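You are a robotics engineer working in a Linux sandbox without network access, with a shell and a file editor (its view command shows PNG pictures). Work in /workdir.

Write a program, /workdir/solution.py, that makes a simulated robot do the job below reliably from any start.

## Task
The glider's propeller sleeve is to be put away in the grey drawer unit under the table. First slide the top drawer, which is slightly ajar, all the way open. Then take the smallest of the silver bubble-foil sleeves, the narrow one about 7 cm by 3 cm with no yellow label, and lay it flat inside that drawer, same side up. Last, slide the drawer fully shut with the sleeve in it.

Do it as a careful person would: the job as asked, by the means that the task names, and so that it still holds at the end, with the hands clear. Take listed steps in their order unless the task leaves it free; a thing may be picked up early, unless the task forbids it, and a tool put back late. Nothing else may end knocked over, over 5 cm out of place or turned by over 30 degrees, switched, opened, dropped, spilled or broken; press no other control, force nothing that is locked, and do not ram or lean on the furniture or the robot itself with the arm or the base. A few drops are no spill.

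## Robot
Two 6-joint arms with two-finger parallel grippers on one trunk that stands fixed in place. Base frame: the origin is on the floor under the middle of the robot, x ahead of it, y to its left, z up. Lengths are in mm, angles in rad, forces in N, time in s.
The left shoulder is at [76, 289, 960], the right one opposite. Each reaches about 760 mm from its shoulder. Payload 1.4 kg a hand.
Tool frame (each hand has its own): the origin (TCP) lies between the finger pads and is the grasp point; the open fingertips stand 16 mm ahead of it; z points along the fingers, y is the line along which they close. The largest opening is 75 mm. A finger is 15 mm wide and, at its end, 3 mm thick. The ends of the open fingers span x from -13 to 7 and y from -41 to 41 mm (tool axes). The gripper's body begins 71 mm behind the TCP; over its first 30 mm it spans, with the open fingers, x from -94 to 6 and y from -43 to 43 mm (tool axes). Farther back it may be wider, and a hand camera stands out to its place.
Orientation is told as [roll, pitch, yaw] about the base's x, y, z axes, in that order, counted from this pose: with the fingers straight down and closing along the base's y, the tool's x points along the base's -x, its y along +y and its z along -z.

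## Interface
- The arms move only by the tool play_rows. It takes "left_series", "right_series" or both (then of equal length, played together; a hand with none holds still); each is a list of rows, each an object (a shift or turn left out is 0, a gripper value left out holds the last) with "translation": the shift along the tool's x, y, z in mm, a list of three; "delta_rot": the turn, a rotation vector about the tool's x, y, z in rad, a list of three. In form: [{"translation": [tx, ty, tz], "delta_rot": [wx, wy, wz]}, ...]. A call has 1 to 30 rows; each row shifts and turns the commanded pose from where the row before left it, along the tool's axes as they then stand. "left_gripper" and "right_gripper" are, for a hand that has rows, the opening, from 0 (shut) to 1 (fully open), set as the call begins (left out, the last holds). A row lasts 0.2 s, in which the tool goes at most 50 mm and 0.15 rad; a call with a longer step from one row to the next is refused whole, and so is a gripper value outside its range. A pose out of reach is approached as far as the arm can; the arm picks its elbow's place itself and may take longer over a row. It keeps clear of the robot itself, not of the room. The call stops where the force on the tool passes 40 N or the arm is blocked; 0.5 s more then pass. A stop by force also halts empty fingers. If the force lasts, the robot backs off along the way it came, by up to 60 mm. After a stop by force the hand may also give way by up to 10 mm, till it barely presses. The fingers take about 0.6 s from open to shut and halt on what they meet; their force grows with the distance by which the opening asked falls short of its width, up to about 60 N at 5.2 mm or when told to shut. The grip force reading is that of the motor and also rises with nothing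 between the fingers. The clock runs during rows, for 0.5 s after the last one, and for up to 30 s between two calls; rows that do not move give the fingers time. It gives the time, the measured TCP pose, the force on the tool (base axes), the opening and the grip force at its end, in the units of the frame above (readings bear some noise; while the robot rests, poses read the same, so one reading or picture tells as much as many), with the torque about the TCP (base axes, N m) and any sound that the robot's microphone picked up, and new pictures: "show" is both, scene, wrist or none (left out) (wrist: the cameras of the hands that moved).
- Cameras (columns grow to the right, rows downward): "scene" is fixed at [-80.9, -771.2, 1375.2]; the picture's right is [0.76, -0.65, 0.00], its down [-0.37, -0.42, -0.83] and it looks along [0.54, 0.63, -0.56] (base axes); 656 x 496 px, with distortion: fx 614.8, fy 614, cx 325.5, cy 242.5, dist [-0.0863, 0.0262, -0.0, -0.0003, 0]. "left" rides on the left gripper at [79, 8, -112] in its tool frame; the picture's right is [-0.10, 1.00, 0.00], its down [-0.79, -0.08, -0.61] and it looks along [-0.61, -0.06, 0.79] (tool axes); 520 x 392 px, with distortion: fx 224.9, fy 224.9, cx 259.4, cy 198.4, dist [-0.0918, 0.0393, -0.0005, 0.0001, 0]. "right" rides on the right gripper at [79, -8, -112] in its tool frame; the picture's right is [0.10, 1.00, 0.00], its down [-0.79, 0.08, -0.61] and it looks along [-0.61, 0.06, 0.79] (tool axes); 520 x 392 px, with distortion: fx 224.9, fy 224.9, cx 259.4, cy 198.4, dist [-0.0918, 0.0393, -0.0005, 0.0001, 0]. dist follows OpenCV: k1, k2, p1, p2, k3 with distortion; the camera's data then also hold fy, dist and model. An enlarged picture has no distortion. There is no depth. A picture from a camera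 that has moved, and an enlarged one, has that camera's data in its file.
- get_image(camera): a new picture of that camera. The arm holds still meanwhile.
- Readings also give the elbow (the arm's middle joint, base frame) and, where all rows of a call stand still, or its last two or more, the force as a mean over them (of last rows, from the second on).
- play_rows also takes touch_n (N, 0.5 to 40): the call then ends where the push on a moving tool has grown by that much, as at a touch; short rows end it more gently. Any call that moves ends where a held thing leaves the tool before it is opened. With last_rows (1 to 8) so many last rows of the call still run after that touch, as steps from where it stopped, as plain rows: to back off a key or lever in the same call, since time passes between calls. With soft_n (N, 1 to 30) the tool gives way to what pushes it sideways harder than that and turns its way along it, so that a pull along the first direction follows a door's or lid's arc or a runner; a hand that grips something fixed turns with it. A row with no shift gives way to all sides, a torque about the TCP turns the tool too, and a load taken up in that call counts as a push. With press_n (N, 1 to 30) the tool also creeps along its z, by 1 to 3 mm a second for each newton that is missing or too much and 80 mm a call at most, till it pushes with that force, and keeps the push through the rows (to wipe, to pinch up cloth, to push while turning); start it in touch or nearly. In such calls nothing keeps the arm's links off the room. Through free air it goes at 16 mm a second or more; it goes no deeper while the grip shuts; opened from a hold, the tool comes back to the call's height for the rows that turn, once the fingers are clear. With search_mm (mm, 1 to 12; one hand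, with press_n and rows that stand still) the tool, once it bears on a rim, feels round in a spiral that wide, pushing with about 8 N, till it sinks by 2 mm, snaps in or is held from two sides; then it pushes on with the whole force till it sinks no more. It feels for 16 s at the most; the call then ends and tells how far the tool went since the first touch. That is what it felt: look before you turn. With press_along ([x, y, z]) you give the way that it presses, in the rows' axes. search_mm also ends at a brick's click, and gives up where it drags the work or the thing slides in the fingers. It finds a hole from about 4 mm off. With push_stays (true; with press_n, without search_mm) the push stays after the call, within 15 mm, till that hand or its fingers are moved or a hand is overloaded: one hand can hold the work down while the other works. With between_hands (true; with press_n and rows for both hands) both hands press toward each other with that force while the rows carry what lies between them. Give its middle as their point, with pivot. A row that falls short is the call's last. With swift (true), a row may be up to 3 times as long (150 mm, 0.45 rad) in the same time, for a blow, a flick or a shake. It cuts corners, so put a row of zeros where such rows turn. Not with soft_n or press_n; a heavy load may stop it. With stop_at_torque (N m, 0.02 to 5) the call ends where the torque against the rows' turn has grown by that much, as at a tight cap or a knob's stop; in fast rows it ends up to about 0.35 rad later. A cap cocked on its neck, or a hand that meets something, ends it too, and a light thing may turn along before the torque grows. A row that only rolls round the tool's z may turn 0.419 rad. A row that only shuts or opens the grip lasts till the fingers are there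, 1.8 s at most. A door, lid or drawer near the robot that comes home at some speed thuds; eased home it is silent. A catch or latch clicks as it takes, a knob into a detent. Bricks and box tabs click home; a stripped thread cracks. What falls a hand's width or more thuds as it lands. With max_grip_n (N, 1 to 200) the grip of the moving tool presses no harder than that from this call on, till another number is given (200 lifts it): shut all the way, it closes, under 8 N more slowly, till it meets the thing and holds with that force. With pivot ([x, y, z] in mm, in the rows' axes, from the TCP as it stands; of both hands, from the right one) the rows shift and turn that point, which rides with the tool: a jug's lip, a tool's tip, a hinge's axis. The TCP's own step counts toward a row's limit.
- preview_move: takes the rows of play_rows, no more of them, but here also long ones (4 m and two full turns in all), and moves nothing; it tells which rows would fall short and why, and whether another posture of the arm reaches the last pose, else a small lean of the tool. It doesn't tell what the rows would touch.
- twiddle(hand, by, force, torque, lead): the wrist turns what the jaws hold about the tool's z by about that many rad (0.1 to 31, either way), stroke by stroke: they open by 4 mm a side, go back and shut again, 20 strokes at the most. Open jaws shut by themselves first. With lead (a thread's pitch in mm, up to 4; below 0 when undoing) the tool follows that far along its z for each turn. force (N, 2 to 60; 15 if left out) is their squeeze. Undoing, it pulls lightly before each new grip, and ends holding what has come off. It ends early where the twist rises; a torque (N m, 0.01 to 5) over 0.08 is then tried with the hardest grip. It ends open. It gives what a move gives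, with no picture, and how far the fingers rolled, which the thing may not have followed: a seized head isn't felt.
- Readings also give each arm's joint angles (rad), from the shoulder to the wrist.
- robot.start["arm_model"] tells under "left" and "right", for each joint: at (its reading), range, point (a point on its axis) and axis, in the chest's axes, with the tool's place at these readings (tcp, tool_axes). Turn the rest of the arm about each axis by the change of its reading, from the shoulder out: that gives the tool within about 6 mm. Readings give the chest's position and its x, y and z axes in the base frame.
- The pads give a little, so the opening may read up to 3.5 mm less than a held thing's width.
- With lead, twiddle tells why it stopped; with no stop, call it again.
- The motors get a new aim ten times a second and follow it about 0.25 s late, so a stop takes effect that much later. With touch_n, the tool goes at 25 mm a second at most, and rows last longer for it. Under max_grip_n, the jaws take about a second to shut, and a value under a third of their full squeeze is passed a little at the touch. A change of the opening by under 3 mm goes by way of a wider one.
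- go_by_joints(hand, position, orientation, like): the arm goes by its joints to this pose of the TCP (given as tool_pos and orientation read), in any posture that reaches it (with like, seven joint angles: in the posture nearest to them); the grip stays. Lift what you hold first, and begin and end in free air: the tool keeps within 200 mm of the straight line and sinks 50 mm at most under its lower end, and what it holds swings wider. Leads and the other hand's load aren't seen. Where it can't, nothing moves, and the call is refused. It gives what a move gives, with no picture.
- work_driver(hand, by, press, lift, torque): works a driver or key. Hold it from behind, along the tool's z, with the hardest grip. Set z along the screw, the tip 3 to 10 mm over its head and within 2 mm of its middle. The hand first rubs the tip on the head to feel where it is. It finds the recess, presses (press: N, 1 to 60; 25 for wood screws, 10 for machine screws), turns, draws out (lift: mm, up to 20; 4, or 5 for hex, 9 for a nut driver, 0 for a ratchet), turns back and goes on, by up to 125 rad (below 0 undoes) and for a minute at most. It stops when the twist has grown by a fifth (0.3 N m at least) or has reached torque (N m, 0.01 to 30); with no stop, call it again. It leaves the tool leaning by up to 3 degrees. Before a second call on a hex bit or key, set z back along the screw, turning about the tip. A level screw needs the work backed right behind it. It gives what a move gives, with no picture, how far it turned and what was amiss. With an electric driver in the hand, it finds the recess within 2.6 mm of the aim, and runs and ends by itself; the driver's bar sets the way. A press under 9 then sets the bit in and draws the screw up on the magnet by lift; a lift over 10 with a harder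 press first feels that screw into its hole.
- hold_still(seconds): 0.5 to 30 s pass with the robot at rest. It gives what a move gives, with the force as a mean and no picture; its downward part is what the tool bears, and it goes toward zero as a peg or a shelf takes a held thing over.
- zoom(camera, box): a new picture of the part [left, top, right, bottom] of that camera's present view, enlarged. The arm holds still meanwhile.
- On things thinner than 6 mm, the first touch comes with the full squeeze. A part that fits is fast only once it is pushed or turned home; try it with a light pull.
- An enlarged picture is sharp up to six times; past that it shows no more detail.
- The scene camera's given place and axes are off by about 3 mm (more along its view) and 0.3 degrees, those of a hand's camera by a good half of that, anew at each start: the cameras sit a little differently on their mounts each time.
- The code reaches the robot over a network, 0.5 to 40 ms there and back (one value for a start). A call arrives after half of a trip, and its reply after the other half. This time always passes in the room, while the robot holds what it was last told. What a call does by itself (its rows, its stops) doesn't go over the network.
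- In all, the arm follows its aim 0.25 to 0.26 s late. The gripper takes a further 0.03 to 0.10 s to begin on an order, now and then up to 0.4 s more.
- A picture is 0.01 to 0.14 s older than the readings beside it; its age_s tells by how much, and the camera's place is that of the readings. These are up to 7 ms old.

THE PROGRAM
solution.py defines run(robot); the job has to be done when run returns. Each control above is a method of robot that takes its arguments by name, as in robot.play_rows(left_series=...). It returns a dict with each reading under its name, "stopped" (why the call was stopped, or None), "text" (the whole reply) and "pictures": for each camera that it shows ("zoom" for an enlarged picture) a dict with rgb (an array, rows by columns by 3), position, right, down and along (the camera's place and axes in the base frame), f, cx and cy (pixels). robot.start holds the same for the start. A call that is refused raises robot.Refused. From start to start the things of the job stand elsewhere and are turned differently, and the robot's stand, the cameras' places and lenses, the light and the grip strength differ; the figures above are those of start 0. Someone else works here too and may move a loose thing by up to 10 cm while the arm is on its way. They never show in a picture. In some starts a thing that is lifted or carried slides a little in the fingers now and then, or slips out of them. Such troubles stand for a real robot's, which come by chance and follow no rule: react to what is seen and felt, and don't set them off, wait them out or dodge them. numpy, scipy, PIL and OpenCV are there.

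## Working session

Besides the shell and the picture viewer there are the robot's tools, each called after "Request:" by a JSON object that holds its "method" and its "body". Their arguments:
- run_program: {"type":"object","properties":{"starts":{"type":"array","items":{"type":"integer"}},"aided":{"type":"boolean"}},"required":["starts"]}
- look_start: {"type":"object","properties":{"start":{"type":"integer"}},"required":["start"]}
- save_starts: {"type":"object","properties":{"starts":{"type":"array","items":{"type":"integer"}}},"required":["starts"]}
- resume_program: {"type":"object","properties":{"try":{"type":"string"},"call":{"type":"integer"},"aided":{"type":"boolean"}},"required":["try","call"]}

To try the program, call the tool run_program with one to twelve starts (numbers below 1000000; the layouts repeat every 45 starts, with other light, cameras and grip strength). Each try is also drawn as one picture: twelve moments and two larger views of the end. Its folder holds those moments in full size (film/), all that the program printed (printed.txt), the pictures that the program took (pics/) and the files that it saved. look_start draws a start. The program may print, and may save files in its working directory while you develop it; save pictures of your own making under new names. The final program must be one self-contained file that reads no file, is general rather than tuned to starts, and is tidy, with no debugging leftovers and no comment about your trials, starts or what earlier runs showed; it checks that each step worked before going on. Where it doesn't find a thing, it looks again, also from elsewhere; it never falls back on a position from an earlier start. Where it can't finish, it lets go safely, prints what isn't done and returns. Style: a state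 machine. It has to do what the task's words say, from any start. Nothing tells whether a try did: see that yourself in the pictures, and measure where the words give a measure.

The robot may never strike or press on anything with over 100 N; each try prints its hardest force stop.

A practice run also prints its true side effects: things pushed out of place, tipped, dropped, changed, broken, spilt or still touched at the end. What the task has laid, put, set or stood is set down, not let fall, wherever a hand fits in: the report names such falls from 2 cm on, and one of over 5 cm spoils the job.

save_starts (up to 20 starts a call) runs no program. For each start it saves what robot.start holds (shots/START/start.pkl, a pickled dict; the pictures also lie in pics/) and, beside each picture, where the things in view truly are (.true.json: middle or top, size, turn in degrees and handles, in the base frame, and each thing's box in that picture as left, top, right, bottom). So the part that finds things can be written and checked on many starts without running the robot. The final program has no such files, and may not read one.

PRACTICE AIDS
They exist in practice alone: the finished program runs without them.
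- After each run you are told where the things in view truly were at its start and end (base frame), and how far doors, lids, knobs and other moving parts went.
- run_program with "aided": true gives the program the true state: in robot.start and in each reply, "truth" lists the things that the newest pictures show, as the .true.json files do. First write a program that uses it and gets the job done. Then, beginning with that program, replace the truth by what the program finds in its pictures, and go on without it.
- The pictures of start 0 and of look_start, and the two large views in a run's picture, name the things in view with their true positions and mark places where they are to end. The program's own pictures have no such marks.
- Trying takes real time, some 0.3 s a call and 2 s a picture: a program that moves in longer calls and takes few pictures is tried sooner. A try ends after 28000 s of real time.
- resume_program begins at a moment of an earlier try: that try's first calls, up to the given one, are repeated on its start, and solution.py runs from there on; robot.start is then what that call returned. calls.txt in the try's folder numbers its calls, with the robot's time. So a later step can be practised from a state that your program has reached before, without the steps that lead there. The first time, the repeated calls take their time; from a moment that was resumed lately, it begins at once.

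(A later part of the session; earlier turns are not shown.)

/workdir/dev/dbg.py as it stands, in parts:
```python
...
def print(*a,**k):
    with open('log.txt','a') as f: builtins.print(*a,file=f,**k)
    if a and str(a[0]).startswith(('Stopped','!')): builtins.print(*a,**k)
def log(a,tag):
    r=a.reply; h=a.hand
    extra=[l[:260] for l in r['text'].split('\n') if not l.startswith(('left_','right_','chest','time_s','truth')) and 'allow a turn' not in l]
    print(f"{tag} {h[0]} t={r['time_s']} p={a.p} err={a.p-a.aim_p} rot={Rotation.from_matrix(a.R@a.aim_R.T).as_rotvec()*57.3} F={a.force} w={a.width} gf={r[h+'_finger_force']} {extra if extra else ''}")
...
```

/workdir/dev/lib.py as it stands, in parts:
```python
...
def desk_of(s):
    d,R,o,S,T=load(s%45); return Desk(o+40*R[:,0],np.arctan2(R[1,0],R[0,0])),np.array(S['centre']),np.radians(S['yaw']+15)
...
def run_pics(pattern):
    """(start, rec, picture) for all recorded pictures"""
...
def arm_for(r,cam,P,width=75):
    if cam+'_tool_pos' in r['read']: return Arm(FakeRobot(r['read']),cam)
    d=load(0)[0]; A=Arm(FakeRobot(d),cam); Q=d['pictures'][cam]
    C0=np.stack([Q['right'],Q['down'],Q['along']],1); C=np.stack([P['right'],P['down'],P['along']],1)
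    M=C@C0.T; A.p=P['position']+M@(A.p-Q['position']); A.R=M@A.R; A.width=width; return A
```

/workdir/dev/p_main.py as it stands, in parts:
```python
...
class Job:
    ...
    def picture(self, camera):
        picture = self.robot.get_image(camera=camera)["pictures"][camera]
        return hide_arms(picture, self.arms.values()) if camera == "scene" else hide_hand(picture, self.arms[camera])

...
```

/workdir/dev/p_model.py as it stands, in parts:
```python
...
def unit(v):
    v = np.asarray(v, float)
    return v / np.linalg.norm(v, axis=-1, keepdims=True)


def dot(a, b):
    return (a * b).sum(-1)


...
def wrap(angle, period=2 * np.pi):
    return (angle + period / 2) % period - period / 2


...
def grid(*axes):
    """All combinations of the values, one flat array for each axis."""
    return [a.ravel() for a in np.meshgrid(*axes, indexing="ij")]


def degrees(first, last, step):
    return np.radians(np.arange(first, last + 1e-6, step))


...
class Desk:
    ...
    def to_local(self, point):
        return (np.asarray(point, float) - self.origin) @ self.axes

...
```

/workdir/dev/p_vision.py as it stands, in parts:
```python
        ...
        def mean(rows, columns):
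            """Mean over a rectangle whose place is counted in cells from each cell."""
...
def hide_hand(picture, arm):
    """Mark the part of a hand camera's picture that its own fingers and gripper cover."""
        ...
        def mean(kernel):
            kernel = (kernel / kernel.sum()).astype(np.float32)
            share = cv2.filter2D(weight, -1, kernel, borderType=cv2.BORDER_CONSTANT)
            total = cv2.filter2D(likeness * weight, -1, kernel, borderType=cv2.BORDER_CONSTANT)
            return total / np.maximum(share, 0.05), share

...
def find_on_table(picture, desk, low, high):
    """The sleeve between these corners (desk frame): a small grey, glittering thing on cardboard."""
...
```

Request:
{"method": "run_program", "body": {"starts": [36,6,2,17,20,41], "aided": true}}

```text
start 36: the program ran to its end; ended at 225 s after 151 calls; force stops 2, the hardest at 56 N; side effects: none; picture: runs/022_start36/film.png
truly, at the start (base frame, mm): top table drawer unit drawer middle [787.0, -90.0, 588.0], slid to 40.0 (shut 0.0, open 445.0); padded propeller sleeve middle [717.0, 113.0, 804.0], turned 35.0 degrees
truly, at the end (base frame, mm): top table drawer unit drawer middle [827.0, -90.0, 588.0], slid to 0.0 (shut 0.0, open 445.0); padded propeller sleeve middle [844.0, 56.0, 583.0], turned 21.0 degrees
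truly, parts that move: top table drawer unit drawer slides from 0 (shut) to 445 (open) mm: 40 at the start, 0 to 422.6 on the way, 0 at the end; second table drawer unit drawer slides from 0 (shut) to 445 (open) mm: 0 at the start, 0 to 0 on the way, 0 at the end; third table drawer unit drawer slides from 0 (shut) to 445 (open) mm: 0 at the start, 0 to 0 on the way, 0 at the end; calibrate button slides from 0 (shut) to 2 (open) mm: -0 at the start, -0 to -0 on the way, -0 at the end; aileron stick turns from -28 (shut) to 28 (open) degrees: -0 at the start, -0 to -0 on the way, -0 at the end; transmitter power switch slides from 0 (shut) to 12 (open) mm: 0 at the start, 0 to 0 on the way, 0 at the end; throttle stick turns from -28 (shut) to 28 (open) degrees: -28 at the start, -28 to -28 on the way, -28 at the end; flap switch turns from -18 (shut) to 18 (open) degrees: -18 at the start, -18 to -18 on the way, -18 at the end
! surv open4 insp find appr touc rake appr touc pick lay_ shut2 [STOP stopped in row 6 (left hand): the force ] [short] shut [STOP stopped in row 10 (left hand): the force] shut2 <click> fini

start 6: the program ran to its end; ended at 143 s after 72 calls; force stops 0; side effects: none; picture: runs/022_start6/film.png
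truly, at the start (base frame, mm): top table drawer unit drawer middle [635.0, -408.0, 588.0], slid to 40.0 (shut 0.0, open 445.0); padded propeller sleeve middle [763.0, -16.0, 804.0], turned 153.0 degrees
truly, at the end (base frame, mm): top table drawer unit drawer middle [348.0, -122.0, 588.0], slid to 445.0 (shut 0.0, open 445.0); padded propeller sleeve middle [763.0, -16.0, 804.0], turned 153.0 degrees; top table drawer unit drawer inside top [391.0, -165.0, 578.0], turned -135.0 degrees
truly, parts that move: top table drawer unit drawer slides from 0 (shut) to 445 (open) mm: 40 at the start, 40 to 445 on the way, 445 at the end; second table drawer unit drawer slides from 0 (shut) to 445 (open) mm: 0 at the start, 0 to 0 on the way, 0 at the end; calibrate button slides from 0 (shut) to 2 (open) mm: -0 at the start, -0 to -0 on the way, -0 at the end; third table drawer unit drawer slides from 0 (shut) to 445 (open) mm: 0 at the start, 0 to 0 on the way, 0 at the end; throttle stick turns from -28 (shut) to 28 (open) degrees: -28 at the start, -28 to -28 on the way, -28 at the end; transmitter power switch slides from 0 (shut) to 12 (open) mm: 0 at the start, 0 to 0 on the way, 0 at the end; aileron stick turns from -28 (shut) to 28 (open) degrees: -0 at the start, -0 to -0 on the way, -0 at the end; rate switch turns from -18 (shut) to 18 (open) degrees: -18 at the start, -18 to -18 on the way, -18 at the end
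Stopped: the sleeve is out of reach. Not done: lay the sleeve in the drawer; shut the drawer.
! surv open2 [short] insp find appr find appr find appr find appr find appr2

start 2: the program ran to its end; ended at 235 s after 150 calls; force stops 1, the hardest at 40 N; side effects: none; picture: runs/022_start2/film.png
truly, at the start (base frame, mm): top table drawer unit drawer middle [887.0, -190.0, 588.0], slid to 40.0 (shut 0.0, open 445.0); padded propeller sleeve middle [769.0, 172.0, 804.0], turned -125.0 degrees
truly, at the end (base frame, mm): top table drawer unit drawer middle [927.0, -190.0, 588.0], slid to 0.0 (shut 0.0, open 445.0); padded propeller sleeve middle [998.0, -30.0, 583.0], turned 176.0 degrees
truly, parts that move: top table drawer unit drawer slides from 0 (shut) to 445 (open) mm: 40 at the start, 0 to 445 on the way, 0 at the end; second table drawer unit drawer slides from 0 (shut) to 445 (open) mm: 0 at the start, 0 to 0 on the way, 0 at the end; third table drawer unit drawer slides from 0 (shut) to 445 (open) mm: 0 at the start, 0 to 0 on the way, 0 at the end; calibrate button slides from 0 (shut) to 2 (open) mm: -0 at the start, -0 to -0 on the way, -0 at the end; throttle stick turns from -28 (shut) to 28 (open) degrees: -28 at the start, -28 to -28 on the way, -28 at the end; transmitter power switch slides from 0 (shut) to 12 (open) mm: 0 at the start, 0 to 0 on the way, 0 at the end; rate switch turns from -18 (shut) to 18 (open) degrees: -18 at the start, -18 to -18 on the way, -18 at the end; aileron stick turns from -28 (shut) to 28 (open) degrees: -0 at the start, -0 to -0 on the way, -0 at the end
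! surv open3 insp find appr touc rake appr touc rake appr touc pick lay_ [STOP stopped in row 6 (left hand): the held t] sear appr touc pick lay_ shut [STOP stopped in row 2 (right hand): the force] shut2 <click> fini

start 17: the program ran to its end; ended at 200 s after 105 calls; force stops 0; side effects: none; picture: runs/022_start17/film.png
truly, at the start (base frame, mm): top table drawer unit drawer middle [705.0, -267.0, 588.0], slid to 40.0 (shut 0.0, open 445.0); padded propeller sleeve middle [731.0, 3.0, 804.0], turned 46.0 degrees; hex driver middle [441.0, -837.0, 804.0], turned 119.0 degrees
truly, at the end (base frame, mm): top table drawer unit drawer middle [734.0, -295.0, 588.0], slid to 0.0 (shut 0.0, open 445.0); padded propeller sleeve middle [845.0, -263.0, 583.0], turned 51.0 degrees
truly, parts that move: top table drawer unit drawer slides from 0 (shut) to 445 (open) mm: 40 at the start, 0 to 445 on the way, 0 at the end; second table drawer unit drawer slides from 0 (shut) to 445 (open) mm: 0 at the start, 0 to 0 on the way, 0 at the end; third table drawer unit drawer slides from 0 (shut) to 445 (open) mm: 0 at the start, 0 to 0 on the way, 0 at the end; calibrate button slides from 0 (shut) to 2 (open) mm: -0 at the start, -0 to -0 on the way, -0 at the end; throttle stick turns from -28 (shut) to 28 (open) degrees: -28 at the start, -28 to -28 on the way, -28 at the end; aileron stick turns from -28 (shut) to 28 (open) degrees: -0 at the start, -0 to -0 on the way, -0 at the end; transmitter power switch slides from 0 (shut) to 12 (open) mm: 0 at the start, 0 to 0 on the way, 0 at the end; flap switch turns from -18 (shut) to 18 (open) degrees: -18 at the start, -18 to -18 on the way, -18 at the end
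! surv open insp find appr find appr find appr find appr2 touc rake appr touc pick lay_ shut2 <click> fini

start 20: the program ran to its end; ended at 273 s after 121 calls; force stops 0; side effects: none; picture: runs/022_start20/film.png
truly, at the start (base frame, mm): top table drawer unit drawer middle [634.0, -337.0, 588.0], slid to 40.0 (shut 0.0, open 445.0); padded propeller sleeve middle [761.0, 18.0, 804.0], turned 12.0 degrees
truly, at the end (base frame, mm): top table drawer unit drawer middle [348.0, -51.0, 588.0], slid to 445.0 (shut 0.0, open 445.0); padded propeller sleeve middle [761.0, 18.0, 804.0], turned 12.0 degrees; top table drawer unit drawer inside top [391.0, -94.0, 578.0], turned -135.0 degrees
truly, parts that move: top table drawer unit drawer slides from 0 (shut) to 445 (open) mm: 40 at the start, 40 to 445 on the way, 445 at the end; second table drawer unit drawer slides from 0 (shut) to 445 (open) mm: 0 at the start, 0 to 0 on the way, 0 at the end; third table drawer unit drawer slides from 0 (shut) to 445 (open) mm: 0 at the start, 0 to 0 on the way, 0 at the end; calibrate button slides from 0 (shut) to 2 (open) mm: -0 at the start, -0 to -0 on the way, -0 at the end; throttle stick turns from -28 (shut) to 28 (open) degrees: -28 at the start, -28 to -28 on the way, -28 at the end; transmitter power switch slides from 0 (shut) to 12 (open) mm: 0 at the start, 0 to 0 on the way, 0 at the end; aileron stick turns from -28 (shut) to 28 (open) degrees: -0 at the start, -0 to -0 on the way, -0 at the end; rate switch turns from -18 (shut) to 18 (open) degrees: -18 at the start, -18 to -18 on the way, -18 at the end
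Stopped: the step 'find_sleeve' keeps failing. Not done: lay the sleeve in the drawer; shut the drawer.
! surv open2 [short] insp find appr find appr find appr find appr find appr find appr find appr find appr find appr find appr find appr find appr find appr find appr find appr

start 41: the program ran to its end; ended at 255 s after 176 calls; force stops 0; side effects: none; picture: runs/022_start41/film.png
truly, at the start (base frame, mm): top table drawer unit drawer middle [787.0, -90.0, 588.0], slid to 40.0 (shut 0.0, open 445.0); padded propeller sleeve middle [680.0, 166.0, 804.0], turned -97.0 degrees
truly, at the end (base frame, mm): top table drawer unit drawer middle [387.0, -90.0, 588.0], slid to 439.9 (shut 0.0, open 445.0); padded propeller sleeve middle [681.0, 177.0, 804.0], turned 116.0 degrees; top table drawer unit drawer inside top [448.0, -90.0, 578.0], turned -90.0 degrees; vice screw bar middle [80.0, 655.0, 896.0], turned to -0.0 degrees (shut 0.0, open 200.0); vice jaw middle [80.0, 730.0, 920.0], slid to -0.0 (shut 0.0, open 80.0)
truly, parts that move: top table drawer unit drawer slides from 0 (shut) to 445 (open) mm: 40 at the start, 39.8 to 439.9 on the way, 439.9 at the end; vice jaw slides from 0 (shut) to 80 (open) mm: -0 at the start, -0 to -0 on the way, -0 at the end; vice screw bar turns from 0 (shut) to 200 (open) degrees: -0 at the start, -0 to -0 on the way, -0 at the end; second table drawer unit drawer slides from 0 (shut) to 445 (open) mm: 0 at the start, 0 to 0 on the way, 0 at the end; calibrate button slides from 0 (shut) to 2 (open) mm: -0 at the start, -0 to -0 on the way, -0 at the end; third table drawer unit drawer slides from 0 (shut) to 445 (open) mm: 0 at the start, 0 to 0 on the way, 0 at the end; throttle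 stick turns from -28 (shut) to 28 (open) degrees: -28 at the start, -28 to -28 on the way, -28 at the end; aileron stick turns from -28 (shut) to 28 (open) degrees: -0 at the start, -0 to -0 on the way, -0 at the end
Stopped: it found no way there; nothing moved. Not done: lay the sleeve in the drawer; shut the drawer.
! surv open4 insp find appr touc pick appr3 touc rake appr3 touc rake find appr touc pick appr2 touc pick appr touc pick [short] appr [short]
```

```bash
cd /workdir/runs; cat > ../dev/lg.sh <<'E'
#!/bin/sh
# lg.sh run from-pattern [lines]
awk "/$2/{f=1} f" /workdir/runs/$1/log.txt | sed "s/'stops so far[^']*',\? \?//; s/ \[\]$//; s/ rot=\[[^]]*\]//; s/  */ /g; s/\[ /[/g" | head -${3:-40} | cut -c1-${4:-170}
E
chmod +x ../dev/lg.sh; ../dev/lg.sh 022_start41 "== find_sl" 150 | grep -v " 1r l" 
```

```text
== find_sleeve slid 445
 19r r t=90.9 p=[147.1 -299.2 989.7] err=[5.2 0.9 2.7] F=[1.3 1.8 2.8] w=75.1 gf=0.0 
 pic 65 find_sleeve ['scene'] ([680.0, 166.0, 804.0], -82.0, 0) 439.9
 match_sleeve 0.79 [684.1 169.3 804.5] 98 elev 33
== approach slid 445
 plan_grasp left [680.4 172.5 816.4] head -40 pitch 46 roll 0
 22r l t=96.7 p=[684.7 175.2 872.3] err=[4.3 2.7 13.9] F=[7.7 0.6 2.3] w=75.1 gf=0.0 
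 pic 67 approach ['scene'] ([680.0, 166.0, 804.0], -82.0, 0) 439.9
 match_sleeve 0.79 [684.1 169.3 804.5] 98 elev 33
 pic 68 approach ['left'] ([680.0, 166.0, 804.0], -82.0, 0) 439.9
 match_sleeve 0.67 [661.6 181.3 804.5] 105 elev 39
 fuse [665. 177.5 804.5]
== touch_down slid 445
 8r l t=99.5 p=[660.4 179.3 820.8] err=[-0.9 -1.3 4.4] F=[-11.8 0.3 1.4] w=75.1 gf=0.0 
 pic 76 touch_down ['left'] ([680.0, 166.0, 804.0], -82.0, 0) 439.9
 match_sleeve 0.66 [667. 182.5 804.5] 105 elev 14
== pick_up slid 445
 8r l t=110.9 p=[665.5 179. 804.8] err=[4.2 -1.6 13.4] F=[-3.6 -0.7 2.2] w=12.6 gf=0.1 
 7r l t=114.4 p=[658.9 184.7 844.5] err=[-2.4 4.1 -13.9] F=[0.2 0.6 -2.1] w=74.5 gf=0.1 
== approach slid 445
 plan_grasp left [661.9 181.2 816.4] head -51 pitch 46 roll 0
 2r l t=115.3 p=[663.9 178.3 867.4] err=[2. -2.9 9. ] F=[7.7 -1.2 1.6] w=74.5 gf=0.1 
 pic 82 approach ['scene'] ([766.0, 168.0, 804.0], 63.0, 0) 439.9
 match_sleeve 0.87 [762.5 168.6 804.5] 68 elev 32
 pic 83 approach ['left'] ([766.0, 168.0, 804.0], 63.0, 0) 439.9
 match_sleeve 0.62 [721.9 200.1 804.5] 83 elev 27
 fuse [721.9 200.1 804.5]
== approach slid 445
 plan_grasp None
 plan_rake left [738.2 196.5 810.3] head -19 pitch 40 roll -90 pull [-85. 22.8 0. ]
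 22r l t=121.7 p=[738.2 194.9 859.6] err=[0. -1.6 7.3] F=[-10. 0.3 0.9] w=0.0 gf=0.0 
 pic 85 approach ['scene'] ([766.0, 168.0, 804.0], 63.0, 0) 439.9
 match_sleeve 0.86 [762.5 168.6 804.5] 68 elev 32
 pic 86 approach ['left'] ([766.0, 168.0, 804.0], 63.0, 0) 439.9
 match_sleeve 0.75 [752. 158.1 804.5] 68 elev 44
 fuse [753.7 158.2 804.5]
== approach slid 445
 plan_grasp None
 plan_rake left [769.2 155.6 810.4] head -22 pitch 34 roll 75 pull [-123.6 33.1 0. ]
 29r l t=129.4 p=[769.8 151. 862.4] err=[0.6 -4.6 10. ] F=[4.3 -1.8 1.5] w=0.0 gf=0.0 
 pic 88 approach ['scene'] ([766.0, 168.0, 804.0], 63.0, 0) 439.9
 match_sleeve 0.89 [762.7 170.2 804.5] 68 elev 32
 pic 89 approach ['left'] ([766.0, 168.0, 804.0], 63.0, 0) 439.9
 match_sleeve 0.62 [762.7 186.7 804.5] 68 elev 48
 fuse [763.7 185.5 804.5]
== touch_down slid 445
 9r l t=132.4 p=[778.7 181. 817.2] err=[-0.4 -1.9 6.8] F=[-12.3 1. 1.9] w=0.0 gf=0.0 
 pic 97 touch_down ['left'] ([769.0, 167.0, 804.0], 62.0, 0) 439.9
 match_sleeve 0.25 [777.6 220.5 804.5] 98 elev 30
== rake slid 445
 15r l t=141.2 p=[665.6 210. 803.2] err=[10.1 -6. 15.8] F=[1.1 -1.2 -0.4] w=0.0 gf=0.0 
 11r l t=143.9 p=[656.9 214.6 873.8] err=[1.4 -1.4 -6.6] F=[3.5 -0.9 -1.6] w=0.0 gf=0.1 
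 pic 101 rake ['left'] ([757.0, 170.0, 804.0], 63.0, 0) 439.9
 match_sleeve 0.63 [722.8 205.1 804.5] 75 elev 34
== approach slid 445
 plan_grasp None
 plan_rake left [738.2 201.6 810.3] head -18 pitch 40 roll -90 pull [-85. 22.8 0. ]
 29r l t=151.3 p=[738.9 197.4 860.4] err=[0.7 -4.2 8.1] F=[-8.8 0.6 1.2] w=0.0 gf=0.1 
 pic 103 approach ['scene'] ([757.0, 170.0, 804.0], 63.0, 0) 439.9
 match_sleeve 0.85 [754.4 173.6 804.5] 68 elev 32
 pic 104 approach ['left'] ([757.0, 170.0, 804.0], 63.0, 0) 439.9
 match_sleeve 0.76 [743.9 161.6 804.5] 68 elev 46
 fuse [745.5 161.7 804.5]
== approach slid 445
 plan_grasp None
 plan_rake left [761.9 158.7 810.3] head -21 pitch 40 roll 90 pull [-114. 30.5 0. ]
 30r l t=159.1 p=[763.8 133.5 891.3] err=[1.9 -25.2 39. ] F=[5.9 -1.3 -0.4] w=0.0 gf=0.0 
 pic 107 approach ['scene'] ([757.0, 170.0, 804.0], 63.0, 0) 439.9
 match_sleeve 0.78 [753. 172.2 804.5] 68 elev 32
 pic 108 approach ['left'] ([757.0, 170.0, 804.0], 63.0, 0) 439.9
 match_sleeve 0.71 [760.5 184.2 804.5] 68 elev 56
 fuse [760.7 183.8 804.5]
== approach slid 445
 plan_grasp None
 plan_rake left [776. 180.8 810.4] head -19 pitch 34 roll 75 pull [-123.6 33.1 0. ]
 3r l t=162.3 p=[777.5 178.1 859.6] err=[1.5 -2.7 7.2] F=[8.6 -1.5 -0.1] w=0.0 gf=0.0 
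 pic 110 approach ['scene'] ([757.0, 170.0, 804.0], 63.0, 0) 439.9
 match_sleeve 0.85 [753.2 173.3 804.5] 68 elev 32
 pic 111 approach ['left'] ([757.0, 170.0, 804.0], 63.0, 0) 439.9
 match_sleeve 0.68 [759.2 188.3 804.5] 68 elev 44
 fuse [760. 186.8 804.5]
== touch_down slid 445
 6r l t=164.6 p=[776.7 182.3 818.5] err=[1.4 -1.4 8.1] F=[-7.3 0.6 2.2] w=0.0 gf=0.0 
 pic 120 touch_down ['left'] ([758.0, 170.0, 805.0], 63.0, 11) 439.9
 match_sleeve 0.14 [763.4 226.3 804.5] 113 elev 32
== rake slid 445
 15r l t=174.2 p=[661. 214.4 793.8] err=[9.4 -2.5 11.4] F=[4.6 -1.5 -1.5] w=0.0 gf=0.0 
 11r l t=177.0 p=[652.6 215.8 875. ] err=[1. -1.1 -5.4] F=[3.7 -1.1 -4.7] w=0.0 gf=0.0 
 pic 124 rake ['left'] ([644.0, 204.0, 804.0], 49.0, 0) 439.9
 match_sleeve 0.59 [633.6 222.8 804.5] 53 elev 48
== find_sleeve slid 445
 18r l t=181.5 p=[145.3 299.6 989.2] err=[3.4 -0.3 2.2] F=[1.9 -1.5 3.2] w=0.0 gf=0.0 
 pic 126 find_sleeve ['scene'] ([644.0, 204.0, 804.0], 49.0, 0) 439.9
 match_sleeve 0.86 [642.1 206.7 804.5] 53 elev 33
== approach slid 445
 plan_grasp left [638.7 203.8 816.8] head 41 pitch 50 roll 0
 22r l t=187.2 p=[643.1 203.4 867.9] err=[4.4 -0.4 9.1] F=[11.2 -2.5 0.5] w=75.1 gf=0.1 
 pic 128 approach ['scene'] ([644.0, 204.0, 804.0], 49.0, 0) 439.9
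 match_sleeve 0.86 [642.1 206.7 804.5] 53 elev 33
 pic 129 approach ['left'] ([644.0, 204.0, 804.0], 49.0, 0) 439.9
 match_sleeve 0.66 [624.1 193.2 804.5] 53 elev 41
 fuse [627.4 195.7 804.5]
== touch_down slid 445
 7r l t=189.7 p=[625.8 192.1 825.2] err=[1.9 -0.7 8.4] F=[-3.1 0.5 0.9] w=75.1 gf=0.2 
 pic 136 touch_down ['left'] ([644.0, 204.0, 804.0], 49.0, 0) 439.9
 match_sleeve 0.70 [631.6 200.7 804.5] 53 elev 18
== pick_up slid 445
 8r l t=200.4 p=[626.6 193.8 807.6] err=[2.7 1. 10.8] F=[0.3 -0.9 2.4] w=13.3 gf=1.0 
 7r l t=203.5 p=[620.6 191.3 843.7] err=[-3.3 -1.5 -15.1] F=[-1.2 0.6 -2.6] w=75.1 gf=0.2 
== approach slid 445
 plan_grasp left [624.2 193.1 817.1] head 41 pitch 54 roll 0
 2r l t=204.5 p=[626.8 191.5 864.5] err=[2.6 -1.6 5.4] F=[10.6 -5.4 1.8] w=75.1 gf=0.0 
 pic 142 approach ['scene'] ([647.0, 251.0, 804.0], 103.0, 0) 439.9
 match_sleeve 0.80 [645. 252.8 804.5] 105 elev 32
 pic 143 approach ['left'] ([647.0, 251.0, 804.0], 103.0, 0) 439.9
 match_sleeve 0.64 [634.5 239.3 804.5] 105 elev 31
 fuse [638.2 243.3 804.5]
== approach slid 445
 plan_grasp left [636. 247.7 816.4] head -63 pitch 46 roll 0
```

```bash
cd /workdir/runs; ../dev/lg.sh 022_start41 "pic 143" 150 200| grep -v "match_s\|fuse" | tail -32; cat > ../dev/vw.py <<'E'
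# vw.py run n n n ... : pictures by Spy call number
import sys
from lib import *
from PIL import ImageDraw
fs=[]
for a in sys.argv[1:]:
    if '_' in a: pics={r['n']:fn for s,r,c,P,fn in run_pics(a)}; run=a
    else: fs.append((run+' '+a,pics[int(a)]))
cols=3; w,h=(520,392) if len(fs)<=9 else (400,302)
if len(fs)>9: cols=4
W=Image.new('RGB',(w*cols,h*((len(fs)+cols-1)//cols)))
for i,(n,f) in enumerate(fs):
    im=Image.open(f).convert('RGB').resize((w,h)).point(lambda v:255*(v/255)**0.8); ImageDraw.Draw(im).text((3,3),n,fill=(0,255,255)); W.paste(im,((i%cols)*w,(i//cols)*h))
W.save('/tmp/a.png')
E
cd ../dev; python3 vw.py 022_start41 68 76 89 97 129 136
```

```text
 1r l t=215.4 p=[638.8 262.5 814.2] err=[1.4 -2. 17.8] F=[1.4 0.1 3.5] w=75.1 gf=0.1 
 pic 152 touch_down ['left'] ([647.0, 251.0, 804.0], 103.0, 0) 439.9
== pick_up slid 445
 1r l t=216.5 p=[639.7 262.5 814.3] err=[2.3 -2. 12.9] F=[-4.4 -0.3 2.3] w=75.1 gf=0.0 
 8r l t=222.6 p=[640. 262.7 810.7] err=[2.6 -1.8 9.3] F=[-5.9 -0.2 1.4] w=13.3 gf=4.5 
 1r l t=223.7 p=[651.3 268.9 815. ] err=[13.9 4.4 13.6] F=[-0.4 0.6 0.7] w=74.8 gf=0.0 
 6r l t=225.4 p=[636.7 265.2 851.4] err=[-0.7 0.7 -7. ] F=[-2.9 -0.7 -0.6] w=75.1 gf=0.1 
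== approach slid 445
 plan_grasp left [637.4 264.5 816.4] head -63 pitch 46 roll 0
 1r l t=226.2 p=[637.9 265.3 852.9] err=[0.5 0.8 -5.5] F=[10. 1.7 -0.1] w=75.1 gf=0.1 
 pic 158 approach ['scene'] ([655.0, 233.0, 804.0], 121.0, 0) 439.9
 pic 159 approach ['left'] ([655.0, 233.0, 804.0], 121.0, 0) 439.9
== touch_down slid 445
 8r l t=228.9 p=[660. 243.4 828.2] err=[7.3 0.6 11.8] F=[-0.8 0.9 1.1] w=75.1 gf=0.1 
 1r l t=229.6 p=[654.7 243.3 816.9] err=[2. 0.5 5.5] F=[-12.6 -0.1 -0.9] w=75.1 gf=0.1 
 1r l t=230.5 p=[653.8 243. 814.6] err=[1.1 0.2 8.2] F=[-14.9 0.5 1.9] w=75.1 gf=0.0 
 1r l t=231.4 p=[654.7 243.1 817.1] err=[2. 0.3 15.7] F=[5.5 1.9 3. ] w=75.1 gf=0.1 
 pic 164 touch_down ['left'] ([655.0, 233.0, 804.0], 121.0, 0) 439.9
== pick_up slid 445
 1r l t=232.5 p=[654.2 242.9 815.7] err=[1.5 0.1 9.3] F=[-0.4 0.6 2.3] w=75.1 gf=0.0 
 8r l t=239.5 p=[653.7 242.3 809.7] err=[1. -0.5 3.3] F=[-11.5 0.3 0.4] w=15.3 gf=0.1 
 6r l t=241.7 p=[656.5 242.4 861. ] err=[3.8 -0.4 2.6] F=[-4.8 0.6 1.9] w=13.3 gf=0.0 ["left hand out of reach, approached as far as the arm can: row 6 (row 6: the arm can't take that pose from this p
 1r l t=242.8 p=[656.2 242.7 860.6] err=[-0.3 0.3 -0.4] F=[-3.6 1.2 1.2] w=74.5 gf=0.1 
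 1r l t=243.6 p=[649.8 242.5 847.3] err=[-2.9 -0.3 -11.1] F=[1.1 -0.7 -0.2] w=74.5 gf=0.0 
== approach slid 445
 plan_grasp left [652.1 242.4 816.4] head -54 pitch 46 roll 0
Stopped: it found no way there; nothing moved. Not done: lay the sleeve in the drawer; shut the drawer.
 2r l t=244.5 p=[640.3 242. 826.9] err=[-12.4 -0.8 -31.5] F=[1.5 -0.6 -3.5] w=74.5 gf=0.0 
 5r l t=246.1 p=[628.8 269.2 865.3] err=[-9.7 -1.4 -25.4] F=[7.6 1.2 -1.2] w=74.5 gf=0.0 
 29r l t=253.4 p=[158.4 303.6 1003.5] err=[16.5 3.7 16.5] F=[5.5 1.2 18.7] w=74.5 gf=0.0 ["left hand out of reach, approached as far as the arm can: row 29 (row 29: the arm would meet the robot's body
 1r l t=255.0 p=[145.6 301.3 990.1] err=[3.7 1.4 3.1] F=[-0.3 3.5 -0.6] w=74.5 gf=0.0 
! surv open4 insp find appr touc pick appr3 touc rake appr3 touc rake find appr touc pick appr2 touc pick appr touc pick [short] appr [short]
```

View /tmp/a.png

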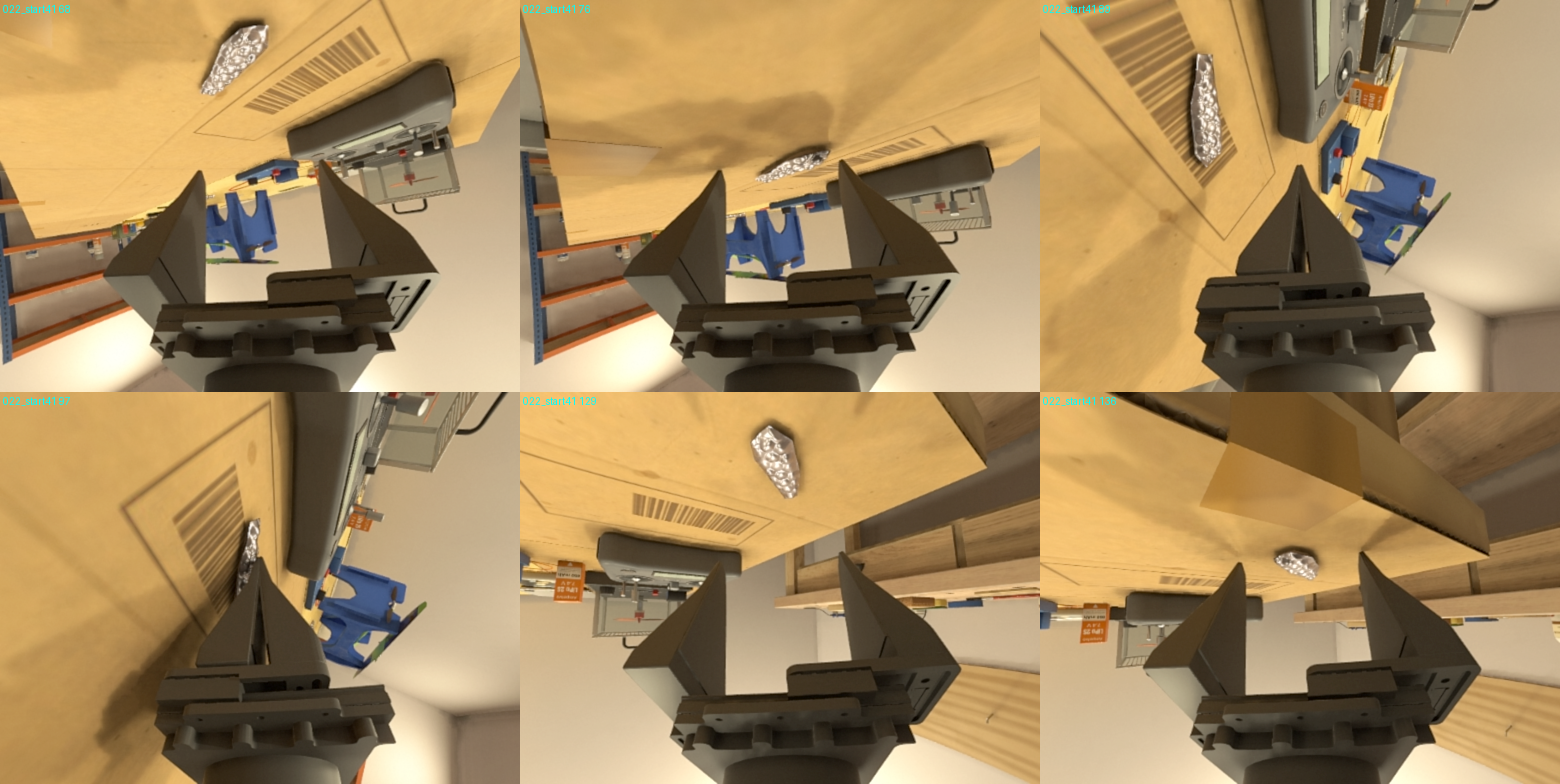

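```bash
cd /workdir/dev; python3 -c "
import cv2;print(cv2.__version__, hasattr(cv2,'createLineSegmentDetector'))"; cat >> p_vision.py <<'E'


def true_turn(picture, desk):
    """The small rotation (base frame) that sets a hand camera's picture square with the room's straight edges."""
    grey = np.clip(64 * np.log(picture["rgb"].mean(-1) / 6 + 1), 0, 255).astype(np.uint8)
    lines = cv2.createLineSegmentDetector().detect(grey)[0]
    if lines is None:
        return np.eye(3)
    ends = lines.reshape(-1, 2, 2).astype(float)
    length = np.linalg.norm(ends[:, 0] - ends[:, 1], axis=-1)
    column, row = np.clip(ends.mean(1), 0, np.array(grey.shape[::-1]) - 1).astype(int).T
    keep = (length > 14) & (cv2.dilate(picture["blind"], np.ones((13, 13)))[row, column] == 0)
    if keep.sum() < 8:
        return np.eye(3)
    lens = np.array([[picture["f"], 0, picture["cx"]], [0, picture["fy"], picture["cy"]], [0, 0, 1]])
    flat = cv2.undistortPoints(ends[keep].reshape(-1, 1, 2), lens, np.array(picture["dist"])).reshape(-1, 2, 2)
    rays = flat @ np.array([picture["right"], picture["down"]]) + picture["along"]
    normals, weight = unit(np.cross(rays[:, 0], rays[:, 1])) @ desk.axes, np.minimum(length[keep], 90) / 30
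    turns = np.stack(grid(*[degrees(-10, 10, 1)] * 3), -1)
    misses = np.abs(normals + np.cross(turns[:, None], normals)).min(-1)
    rotation = Rotation.from_rotvec(turns[(np.exp(-(misses / 0.02) ** 2) @ weight - 60 * dot(turns, turns)).argmax()])
    for spread in (0.025, 0.018, 0.012, 0.012):
        turned = rotation.apply(normals)
        axes = np.eye(3)[np.abs(turned).argmin(-1)]
        miss, slope = dot(turned, axes), np.cross(turned, axes)
        trust = slope.T * weight * np.exp(-(miss / spread) ** 2)
        rotation = Rotation.from_rotvec(-np.linalg.solve(trust @ slope + 0.1 * np.eye(3), trust @ miss)) * rotation
    return desk.axes @ rotation.as_matrix() @ desk.axes.T
E
cat > t_turn.py <<'E'
from lib import *
import sys,time
D=[]
for s,r,c,P,fn in run_pics(sys.argv[1]):
    if c=='scene' or r['tag'] not in ('approach','touch_down','rake','drag','pick_up','look'): continue
    t=r['truth'].get('padded propeller sleeve')
    if not t or t['tilt']>10 or t['centre'][2]<800: continue
    desk=desk_of(s)[0]; A=arm_for(r,c,P); P=hide_hand(P,A); t0=time.time()
    T=true_turn(P,desk); w=Rotation.from_matrix(T).as_rotvec(); dt=time.time()-t0
    cen=np.array(t['centre']); l=desk.to_local(cen)
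    a=find_on_table(P,desk,l-70,l+70)
    Q=dict(P,position=A.p+T@(P['position']-A.p),**{k:T@P[k] for k in ('right','down','along')})
    b=find_on_table(Q,desk,l-70,l+70)
    f=lambda x:'None' if x is None else f'{x.score:.2f} {(x.centre-cen)[:2].round()} {np.degrees(wrap(x.axis-np.radians(t["yaw"]+15),np.pi)):.0f}'
    print(s,r['n'],r['tag'][:5],c[0],f'p{np.degrees(np.arcsin(-A.R[2,2])):.0f} r{np.degrees(np.arctan2(A.R[2,1],-A.R[2,0])):.0f}','w_tool',np.degrees(w@A.R),'|',f(a),'|',f(b))
E
python3 t_turn.py '022_start[431]*'
```

```text
4.12.0 True
17 30 appro l p28 r75 w_tool [0.4 2.  1.7] | 0.50 [8. 3.] 7 | 0.45 [ 8. 12.] 7
17 35 appro l p28 r75 w_tool [0.3 1.9 1.6] | 0.50 [8. 3.] 7 | 0.45 [8. 9.] 7
17 40 appro l p28 r75 w_tool [0.4 2.  1.6] | 0.57 [ 7. -0.] 7 | 0.51 [8. 7.] 7
17 45 appro l p28 r74 w_tool [0.4 1.9 1.6] | 0.63 [ 5. -2.] -1 | 0.57 [6. 5.] -1
17 49 appro l p27 r-90 w_tool [-0.6 -1.8  2.2] | 0.79 [6. 3.] -1 | 0.78 [4. 5.] -1
17 53 touch l p27 r-90 w_tool [-0.6 -1.8  2.1] | 0.73 [9. 2.] -1 | 0.71 [9. 4.] -8
17 57 rake l p28 r-90 w_tool [-0.3 -1.8  2.3] | 0.80 [ 6. -1.] 1 | 0.79 [5. 2.] 1
17 61 appro r p46 r-1 w_tool [1.7 1.3 3.9] | 0.79 [1. 2.] 1 | 0.79 [-0.  3.] 1
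17 65 touch r p46 r-1 w_tool [1.4 1.6 3.9] | 0.69 [ 3. 11.] 1 | 0.66 [3. 8.] 1
36 68 appro l p40 r75 w_tool [-1.2 -1.3  1.2] | 0.78 [-1.  0.] 2 | 0.78 [0. 0.] 2
36 74 touch l p39 r75 w_tool [-1.  -1.6  1. ] | 0.22 [12. 30.] 32 | 0.23 [12. 30.] 32
36 78 rake l p41 r75 w_tool [-1.  -1.7  1.4] | 0.75 [-1.  6.] 0 | 0.76 [0. 5.] 0
36 81 appro l p46 r-1 w_tool [1.5 0.3 0.3] | 0.85 [-6. -1.] 0 | 0.85 [-4. -1.] 0
36 87 touch l p45 r-0 w_tool [0.8 0.1 0.4] | 0.81 [0. 4.] 0 | 0.81 [0. 4.] 0
41 68 appro l p45 r1 w_tool [-3.8 -4.1  5.1] | 0.67 [-18.  14.] 7 | 0.67 [-12.  20.] 7
41 76 touch l p45 r-0 w_tool [-3.3 -3.2  4.8] | 0.36 [-38.  40.] 22 | 0.36 [-40.  42.] 22
41 83 appro l p45 r1 w_tool [-3.7 -2.7  5.4] | 0.52 [-43.  30.] 19 | 0.70 [-18.  20.] 4
41 86 appro l p39 r-90 w_tool [ 4.2 -2.3  4.1] | 0.71 [-13.  -8.] 4 | 0.78 [-8. -6.] -3
41 89 appro l p33 r75 w_tool [-4.9  0.1  3.8] | 0.61 [-4. 17.] 4 | 0.64 [ 4. 22.] 4
41 97 touch l p32 r75 w_tool [-4.8  0.3  3.8] | 0.13 [-8. 71.] 58 | 0.14 [-7. 70.] 58
41 101 rake l p34 r75 w_tool [-5.   0.6  4.2] | 0.58 [-34.  36.] 12 | 0.68 [-18.  30.] 4
41 104 appro l p39 r-90 w_tool [ 4.4 -2.1  4.2] | 0.73 [-13.  -8.] 4 | 0.78 [-7. -2.] -3
41 108 appro l p39 r89 w_tool [-4.5  1.5  3.8] | 0.73 [ 4. 14.] 4 | 0.73 [10. 17.] 4
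41 111 appro l p34 r75 w_tool [-4.9  0.3  3.9] | 0.68 [ 2. 18.] 4 | 0.66 [ 8. 23.] 4
41 124 rake l p34 r75 w_tool [-5.1  0.5  3.9] | 0.61 [-10.  20.] 11 | 0.61 [-2. 23.] 4
41 129 appro l p49 r-2 w_tool [ 2.5 -4.4 -0.1] | 0.66 [-20. -12.] 4 | 0.69 [-14.  -7.] 4
41 136 touch l p49 r-1 w_tool [ 2.6 -3.8  0.3] | 0.48 [-26. -18.] -11 | 0.53 [-26. -18.] -11
41 143 appro l p53 r-1 w_tool [ 2.5 -4.1  0.7] | 0.63 [-13. -10.] 2 | 0.72 [-2. -6.] -6
41 146 appro l p46 r0 w_tool [-4.1 -0.9  5.9] | 0.77 [-8. 11.] 2 | 0.80 [-1. 12.] 2
41 152 touch l p45 r1 w_tool [-4.  -0.8  6.1] | 0.61 [-13.  28.] 9 | 0.63 [-8. 24.] 2
41 159 appro l p46 r-1 w_tool [-4.2 -0.9  5.8] | 0.82 [-2. 11.] -1 | 0.86 [ 4. 11.] -1
41 164 touch l p45 r1 w_tool [-4.1 -0.8  5.7] | 0.77 [ 6. 14.] -1 | 0.82 [11. 10.] -1
```

```bash
cd /workdir/dev; ./lg.sh 022_start36 "== open_dr" 200 150 | awk '/== inspect/{exit} 1' | tail -42; echo; ./lg.sh 022_start36 "== shut_dr" 200 190 | grep -v " 1r " | head -44
```

```text
 find_ridge -2.0
 7r r t=46.6 p=[440.3 -326.1 624.7] err=[0.9 -0.5 1.7] F=[-2.2 0.5 3.1] w=66.1 gf=0.0 
 1r r t=50.0 p=[442.8 -327. 624.7] err=[3.4 -1.4 1.7] F=[-2.6 0. 3.2] w=13.3 gf=20.8 
 1r r t=51.2 p=[442.7 -327.8 624.6] err=[3.3 -0.8 1.6] F=[-0.1 0.4 2.3] w=12.8 gf=26.3 
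 5r r t=52.8 p=[408.9 -328. 625.6] err=[29.8 -1.2 2.6] F=[4.9 -1.6 0.1] w=12.5 gf=24.3 
 1r r t=53.5 p=[405.4 -328.1 625.5] err=[30.3 -1.3 2.5] F=[4.7 0.3 0. ] w=12.5 gf=23.9 
 1r r t=54.3 p=[402.2 -328.3 625.3] err=[31.1 -1.5 2.3] F=[6.3 0.4 0.1] w=12.5 gf=23.5 
 1r r t=55.0 p=[397.5 -328.2 625.4] err=[30.4 -1.4 2.4] F=[5.4 0.9 -0.3] w=12.5 gf=23.8 
 1r r t=55.8 p=[392.8 -328. 625.2] err=[29.7 -1.2 2.2] F=[5.9 -0.3 -0.4] w=12.5 gf=23.4 
 1r r t=56.5 p=[389. -328. 624.9] err=[29.9 -1.2 1.9] F=[6.1 0. -4. ] w=12.5 gf=23.0 
 1r r t=57.3 p=[385. -328.1 625.1] err=[29.9 -1.3 2.1] F=[5.8 1.7 0.2] w=12.5 gf=23.2 
 1r r t=58.0 p=[380.7 -328.1 624.9] err=[29.6 -1.3 1.9] F=[5.7 1.4 -2. ] w=12.5 gf=23.8 
 1r r t=58.8 p=[376.8 -327.8 625. ] err=[29.7 -1. 2. ] F=[6.3 0.2 -0.4] w=12.5 gf=23.5 
 1r r t=59.5 p=[373. -328.3 624.8] err=[29.9 -1.5 1.8] F=[4.1 1.2 -1.8] w=12.5 gf=23.0 
 1r r t=60.3 p=[369.2 -327.7 624.8] err=[30.1 -1. 1.8] F=[5. 0.5 -2. ] w=12.5 gf=23.3 
 1r r t=61.0 p=[364.5 -327.9 625. ] err=[29.4 -1.2 2. ] F=[4.4 0.7 -2.7] w=12.5 gf=23.1 
 1r r t=61.8 p=[361.6 -328. 624.9] err=[30.5 -1.3 1.9] F=[4.7 1.6 0.9] w=12.5 gf=23.2 
 1r r t=62.5 p=[357.5 -327.8 624.8] err=[30.4 -1.1 1.8] F=[5.4 0.4 -0.6] w=12.5 gf=23.2 
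 1r r t=63.2 p=[352.4 -328. 624.8] err=[29.3 -1.3 1.8] F=[3.2 1.6 -1.9] w=12.5 gf=23.4 
 1r r t=64.0 p=[349.3 -328.1 624.7] err=[30.2 -1.4 1.7] F=[4.9 1. -2.1] w=12.5 gf=24.0 
 1r r t=64.7 p=[344.5 -328. 625. ] err=[29.4 -1.3 2. ] F=[4.1 1.6 -2.4] w=12.5 gf=22.9 
 1r r t=65.5 p=[341.5 -328. 625. ] err=[30.4 -1.3 2. ] F=[4.7 1.5 -2.8] w=12.5 gf=23.1 
 1r r t=66.2 p=[336.5 -328. 624.9] err=[29.4 -1.3 1.9] F=[3.9 1.1 -2.5] w=12.5 gf=22.8 
 1r r t=67.0 p=[333.1 -328.1 625.1] err=[30. -1.4 2.1] F=[3.3 0.1 -2.7] w=12.5 gf=23.5 
 1r r t=67.7 p=[328. -328. 624.9] err=[28.9 -1.4 1.9] F=[3.4 -0.7 -1.7] w=12.5 gf=23.4 
 1r r t=68.5 p=[331.7 -328.1 624.9] err=[12.4 -1.4 1.9] F=[-2.1 -1.3 1. ] w=12.5 gf=23.7 
 1r r t=69.4 p=[322.1 -325.5 623. ] err=[2.8 1.2 0. ] F=[0.6 0.1 -0.1] w=65.5 gf=0.0 
 5r r t=71.0 p=[296.8 -324.9 685. ] err=[1.4 1.7 -3.8] F=[1.3 0.5 -4.3] w=65.5 gf=0.1 
== open_drawer slid 451
 plan_stroke wall right 451->445 True head -0 pitch 90 roll 0
 8r r t=73.4 p=[320.7 -320.8 694.7] err=[4.6 2.5 1.7] F=[0.2 0.2 0.9] w=65.5 gf=0.0 
 pic 52 hold_wall ['right'] ([717.0, 113.0, 804.0], 50.0, 0) 422.5
 find_ridge -6.0
 7r r t=75.4 p=[316.9 -327. 625.1] err=[0.8 2.3 2.1] F=[-1.9 1. 4.2] w=65.5 gf=0.1 
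 1r r t=78.7 p=[318.9 -328.3 623.6] err=[2.8 1. 0.6] F=[-1.3 0.8 1.8] w=13.3 gf=22.9 
 1r r t=79.5 p=[318.9 -327.9 623.6] err=[2.8 0.4 0.6] F=[-1.3 0.5 3.2] w=13.0 gf=22.1 
 1r r t=80.2 p=[318.9 -327.9 623.6] err=[2.8 0.4 0.6] F=[-1.2 -0.3 3.2] w=13.0 gf=22.2 
 1r r t=81.0 p=[319.4 -328.1 623.5] err=[7.3 0.2 0.5] F=[4.4 -0.8 -0.8] w=13.0 gf=21.9 
 1r r t=81.7 p=[319. -328.1 623.5] err=[10.9 0.2 0.5] F=[3.8 0.3 0.7] w=12.8 gf=21.8 
 1r r t=82.5 p=[318.6 -328. 623.6] err=[2.9 0.3 0.6] F=[-2.7 0. 2.1] w=12.8 gf=21.4 
 1r r t=83.6 p=[318.8 -326.8 623.9] err=[3.1 1.5 0.9] F=[-1.8 0.7 2.6] w=66.1 gf=0.1 
 5r r t=85.2 p=[315.3 -326.6 689.4] err=[-0.4 1.7 -3.6] F=[2.8 0.2 -3.5] w=66.1 gf=0.0 

== shut_drawer slid 445
 plan_stroke wall left 445->325 False head -0 pitch 60 roll 0
 12r l t=148.4 p=[334.9 151.2 680.8] err=[-3.5 0.5 -2.8] F=[-0.1 -1.7 0. ] w=65.5 gf=0.0 
 pic 100 hold_wall ['left'] ([418.0, 56.0, 583.0], 36.0, 0) 422.4
 find_ridge -5.0
 7r l t=150.4 p=[373.1 155.4 624.5] err=[-0.3 -0.2 1.5] F=[-1.7 0.3 3.6] w=65.5 gf=0.0 
 9r l t=157.5 p=[482.7 146.9 624.6] err=[-10.7 -1.9 1.6] F=[-7.1 0.3 6.2] w=12.2 gf=23.5 
 5r l t=161.2 p=[451.3 150.4 679. ] err=[0.4 1.5 -4.6] F=[4.7 -0.5 -4.8] w=65.5 gf=0.2 
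== shut_drawer slid 336
 plan_stroke wall left 336->196 False head -0 pitch 60 roll 0
 6r l t=163.2 p=[319.5 154.3 679.6] err=[-2.7 3.6 -4. ] F=[3.4 -1. -5.4] w=65.5 gf=0.1 
 pic 109 hold_wall ['left'] ([526.0, 56.0, 583.0], 36.0, 0) 314.4
 find_ridge -34.0
 9r l t=165.0 p=[330.4 184.2 670.6] err=[-26.9 -0.4 47.6] F=[-1.1 0.4 0.3] w=65.5 gf=0.1 ['stopped in row 6 (left hand): the force on the tool passed its limit at 40 N (the readings are from
 5r l t=167.3 p=[304.3 184. 715.2] err=[8.9 -0.3 -16. ] F=[1.9 0.5 -3.4] w=65.5 gf=0.0 ["left hand out of reach, approached as far as the arm can: row 5 (row 5: the arm would meet the robot'
== shut_drawer slid 336
 plan_stroke wall left 336->196 False head -0 pitch 60 roll 0
 2r l t=169.3 p=[322.9 152. 684.6] err=[0.7 1.3 1. ] F=[-0.6 -0.1 5.3] w=65.5 gf=0.0
 pic 115 hold_wall ['left'] ([526.0, 56.0, 583.0], 36.0, 0) 314.2
 find_ridge -37.0
 10r l t=171.9 p=[416.7 183.4 664.6] err=[59.4 -4.2 41.6] F=[-5.9 7.6 21.6] w=65.0 gf=0.0
 10r l t=180.9 p=[523.8 177.9 670.5] err=[26.6 3. 47.5] F=[-1.8 0.2 1.9] w=0.0 gf=0.0 ['stopped in row 10 (left hand): the force on the tool passed its limit at 56 N (the readings are from a
 5r l t=184.7 p=[490.4 179.3 725.7] err=[1.6 1.3 -5.4] F=[3.5 -0.1 -4.2] w=65.5 gf=0.0
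== shut_drawer slid 231
 plan_stroke panel left 231->51 False head -0 pitch 55 roll 90
 24r l t=192.1 p=[338.9 73.7 618.4] err=[-0.7 0. -0.7] F=[0.2 1. 2.8] w=0.0 gf=42.3
 4r l t=193.4 p=[375.7 70.7 623.8] err=[1.1 -2.9 4.7] F=[-1. 0.5 2.7] w=0.0 gf=42.1
 13r l t=196.6 p=[543. 69.6 618.8] err=[-11.6 -3.5 -0.3] F=[-4.4 -0.1 3.1] w=0.0 gf=41.9
 3r l t=199.2 p=[508.2 76.1 612.4] err=[-3.3 2.9 -6.7] F=[5.5 -4.1 -6.8] w=0.0 gf=42.3
== shut_drawer slid 64
 plan_stroke panel left 64->0 True head -0 pitch 25 roll 90
 10r l t=202.6 p=[503.5 73.2 616.3] err=[1.9 -0.1 3.5] F=[-2.4 2. 3.9] w=0.0 gf=42.5
 4r l t=204.0 p=[536.5 70.5 618.2] err=[-0.1 -2.7 5.4] F=[-2. 1. 2.6] w=0.0 gf=42.8
 3r l t=205.1 p=[562.8 69.6 616.7] err=[-5.8 -3.5 3.9] F=[-9.4 3.4 9. ] w=0.0 gf=42.2
 3r l t=219.1 p=[569. 77.2 604.9] err=[-3.1 4.1 -7.9] F=[2.6 -2.6 -4.4] w=0.0 gf=42.2
== finish slid 0
 27r l t=225.1 p=[145.2 301. 989.1] err=[3.3 1.1 2.1] F=[2. -1.1 2.2] w=0.0 gf=42.5
! surv open4 insp find appr touc rake appr touc pick lay_ shut2 [STOP stopped in row 6 (left hand): the force ] [short] shut [STOP stopped in row 10 (left hand): the force] shut2 <click> fin
```

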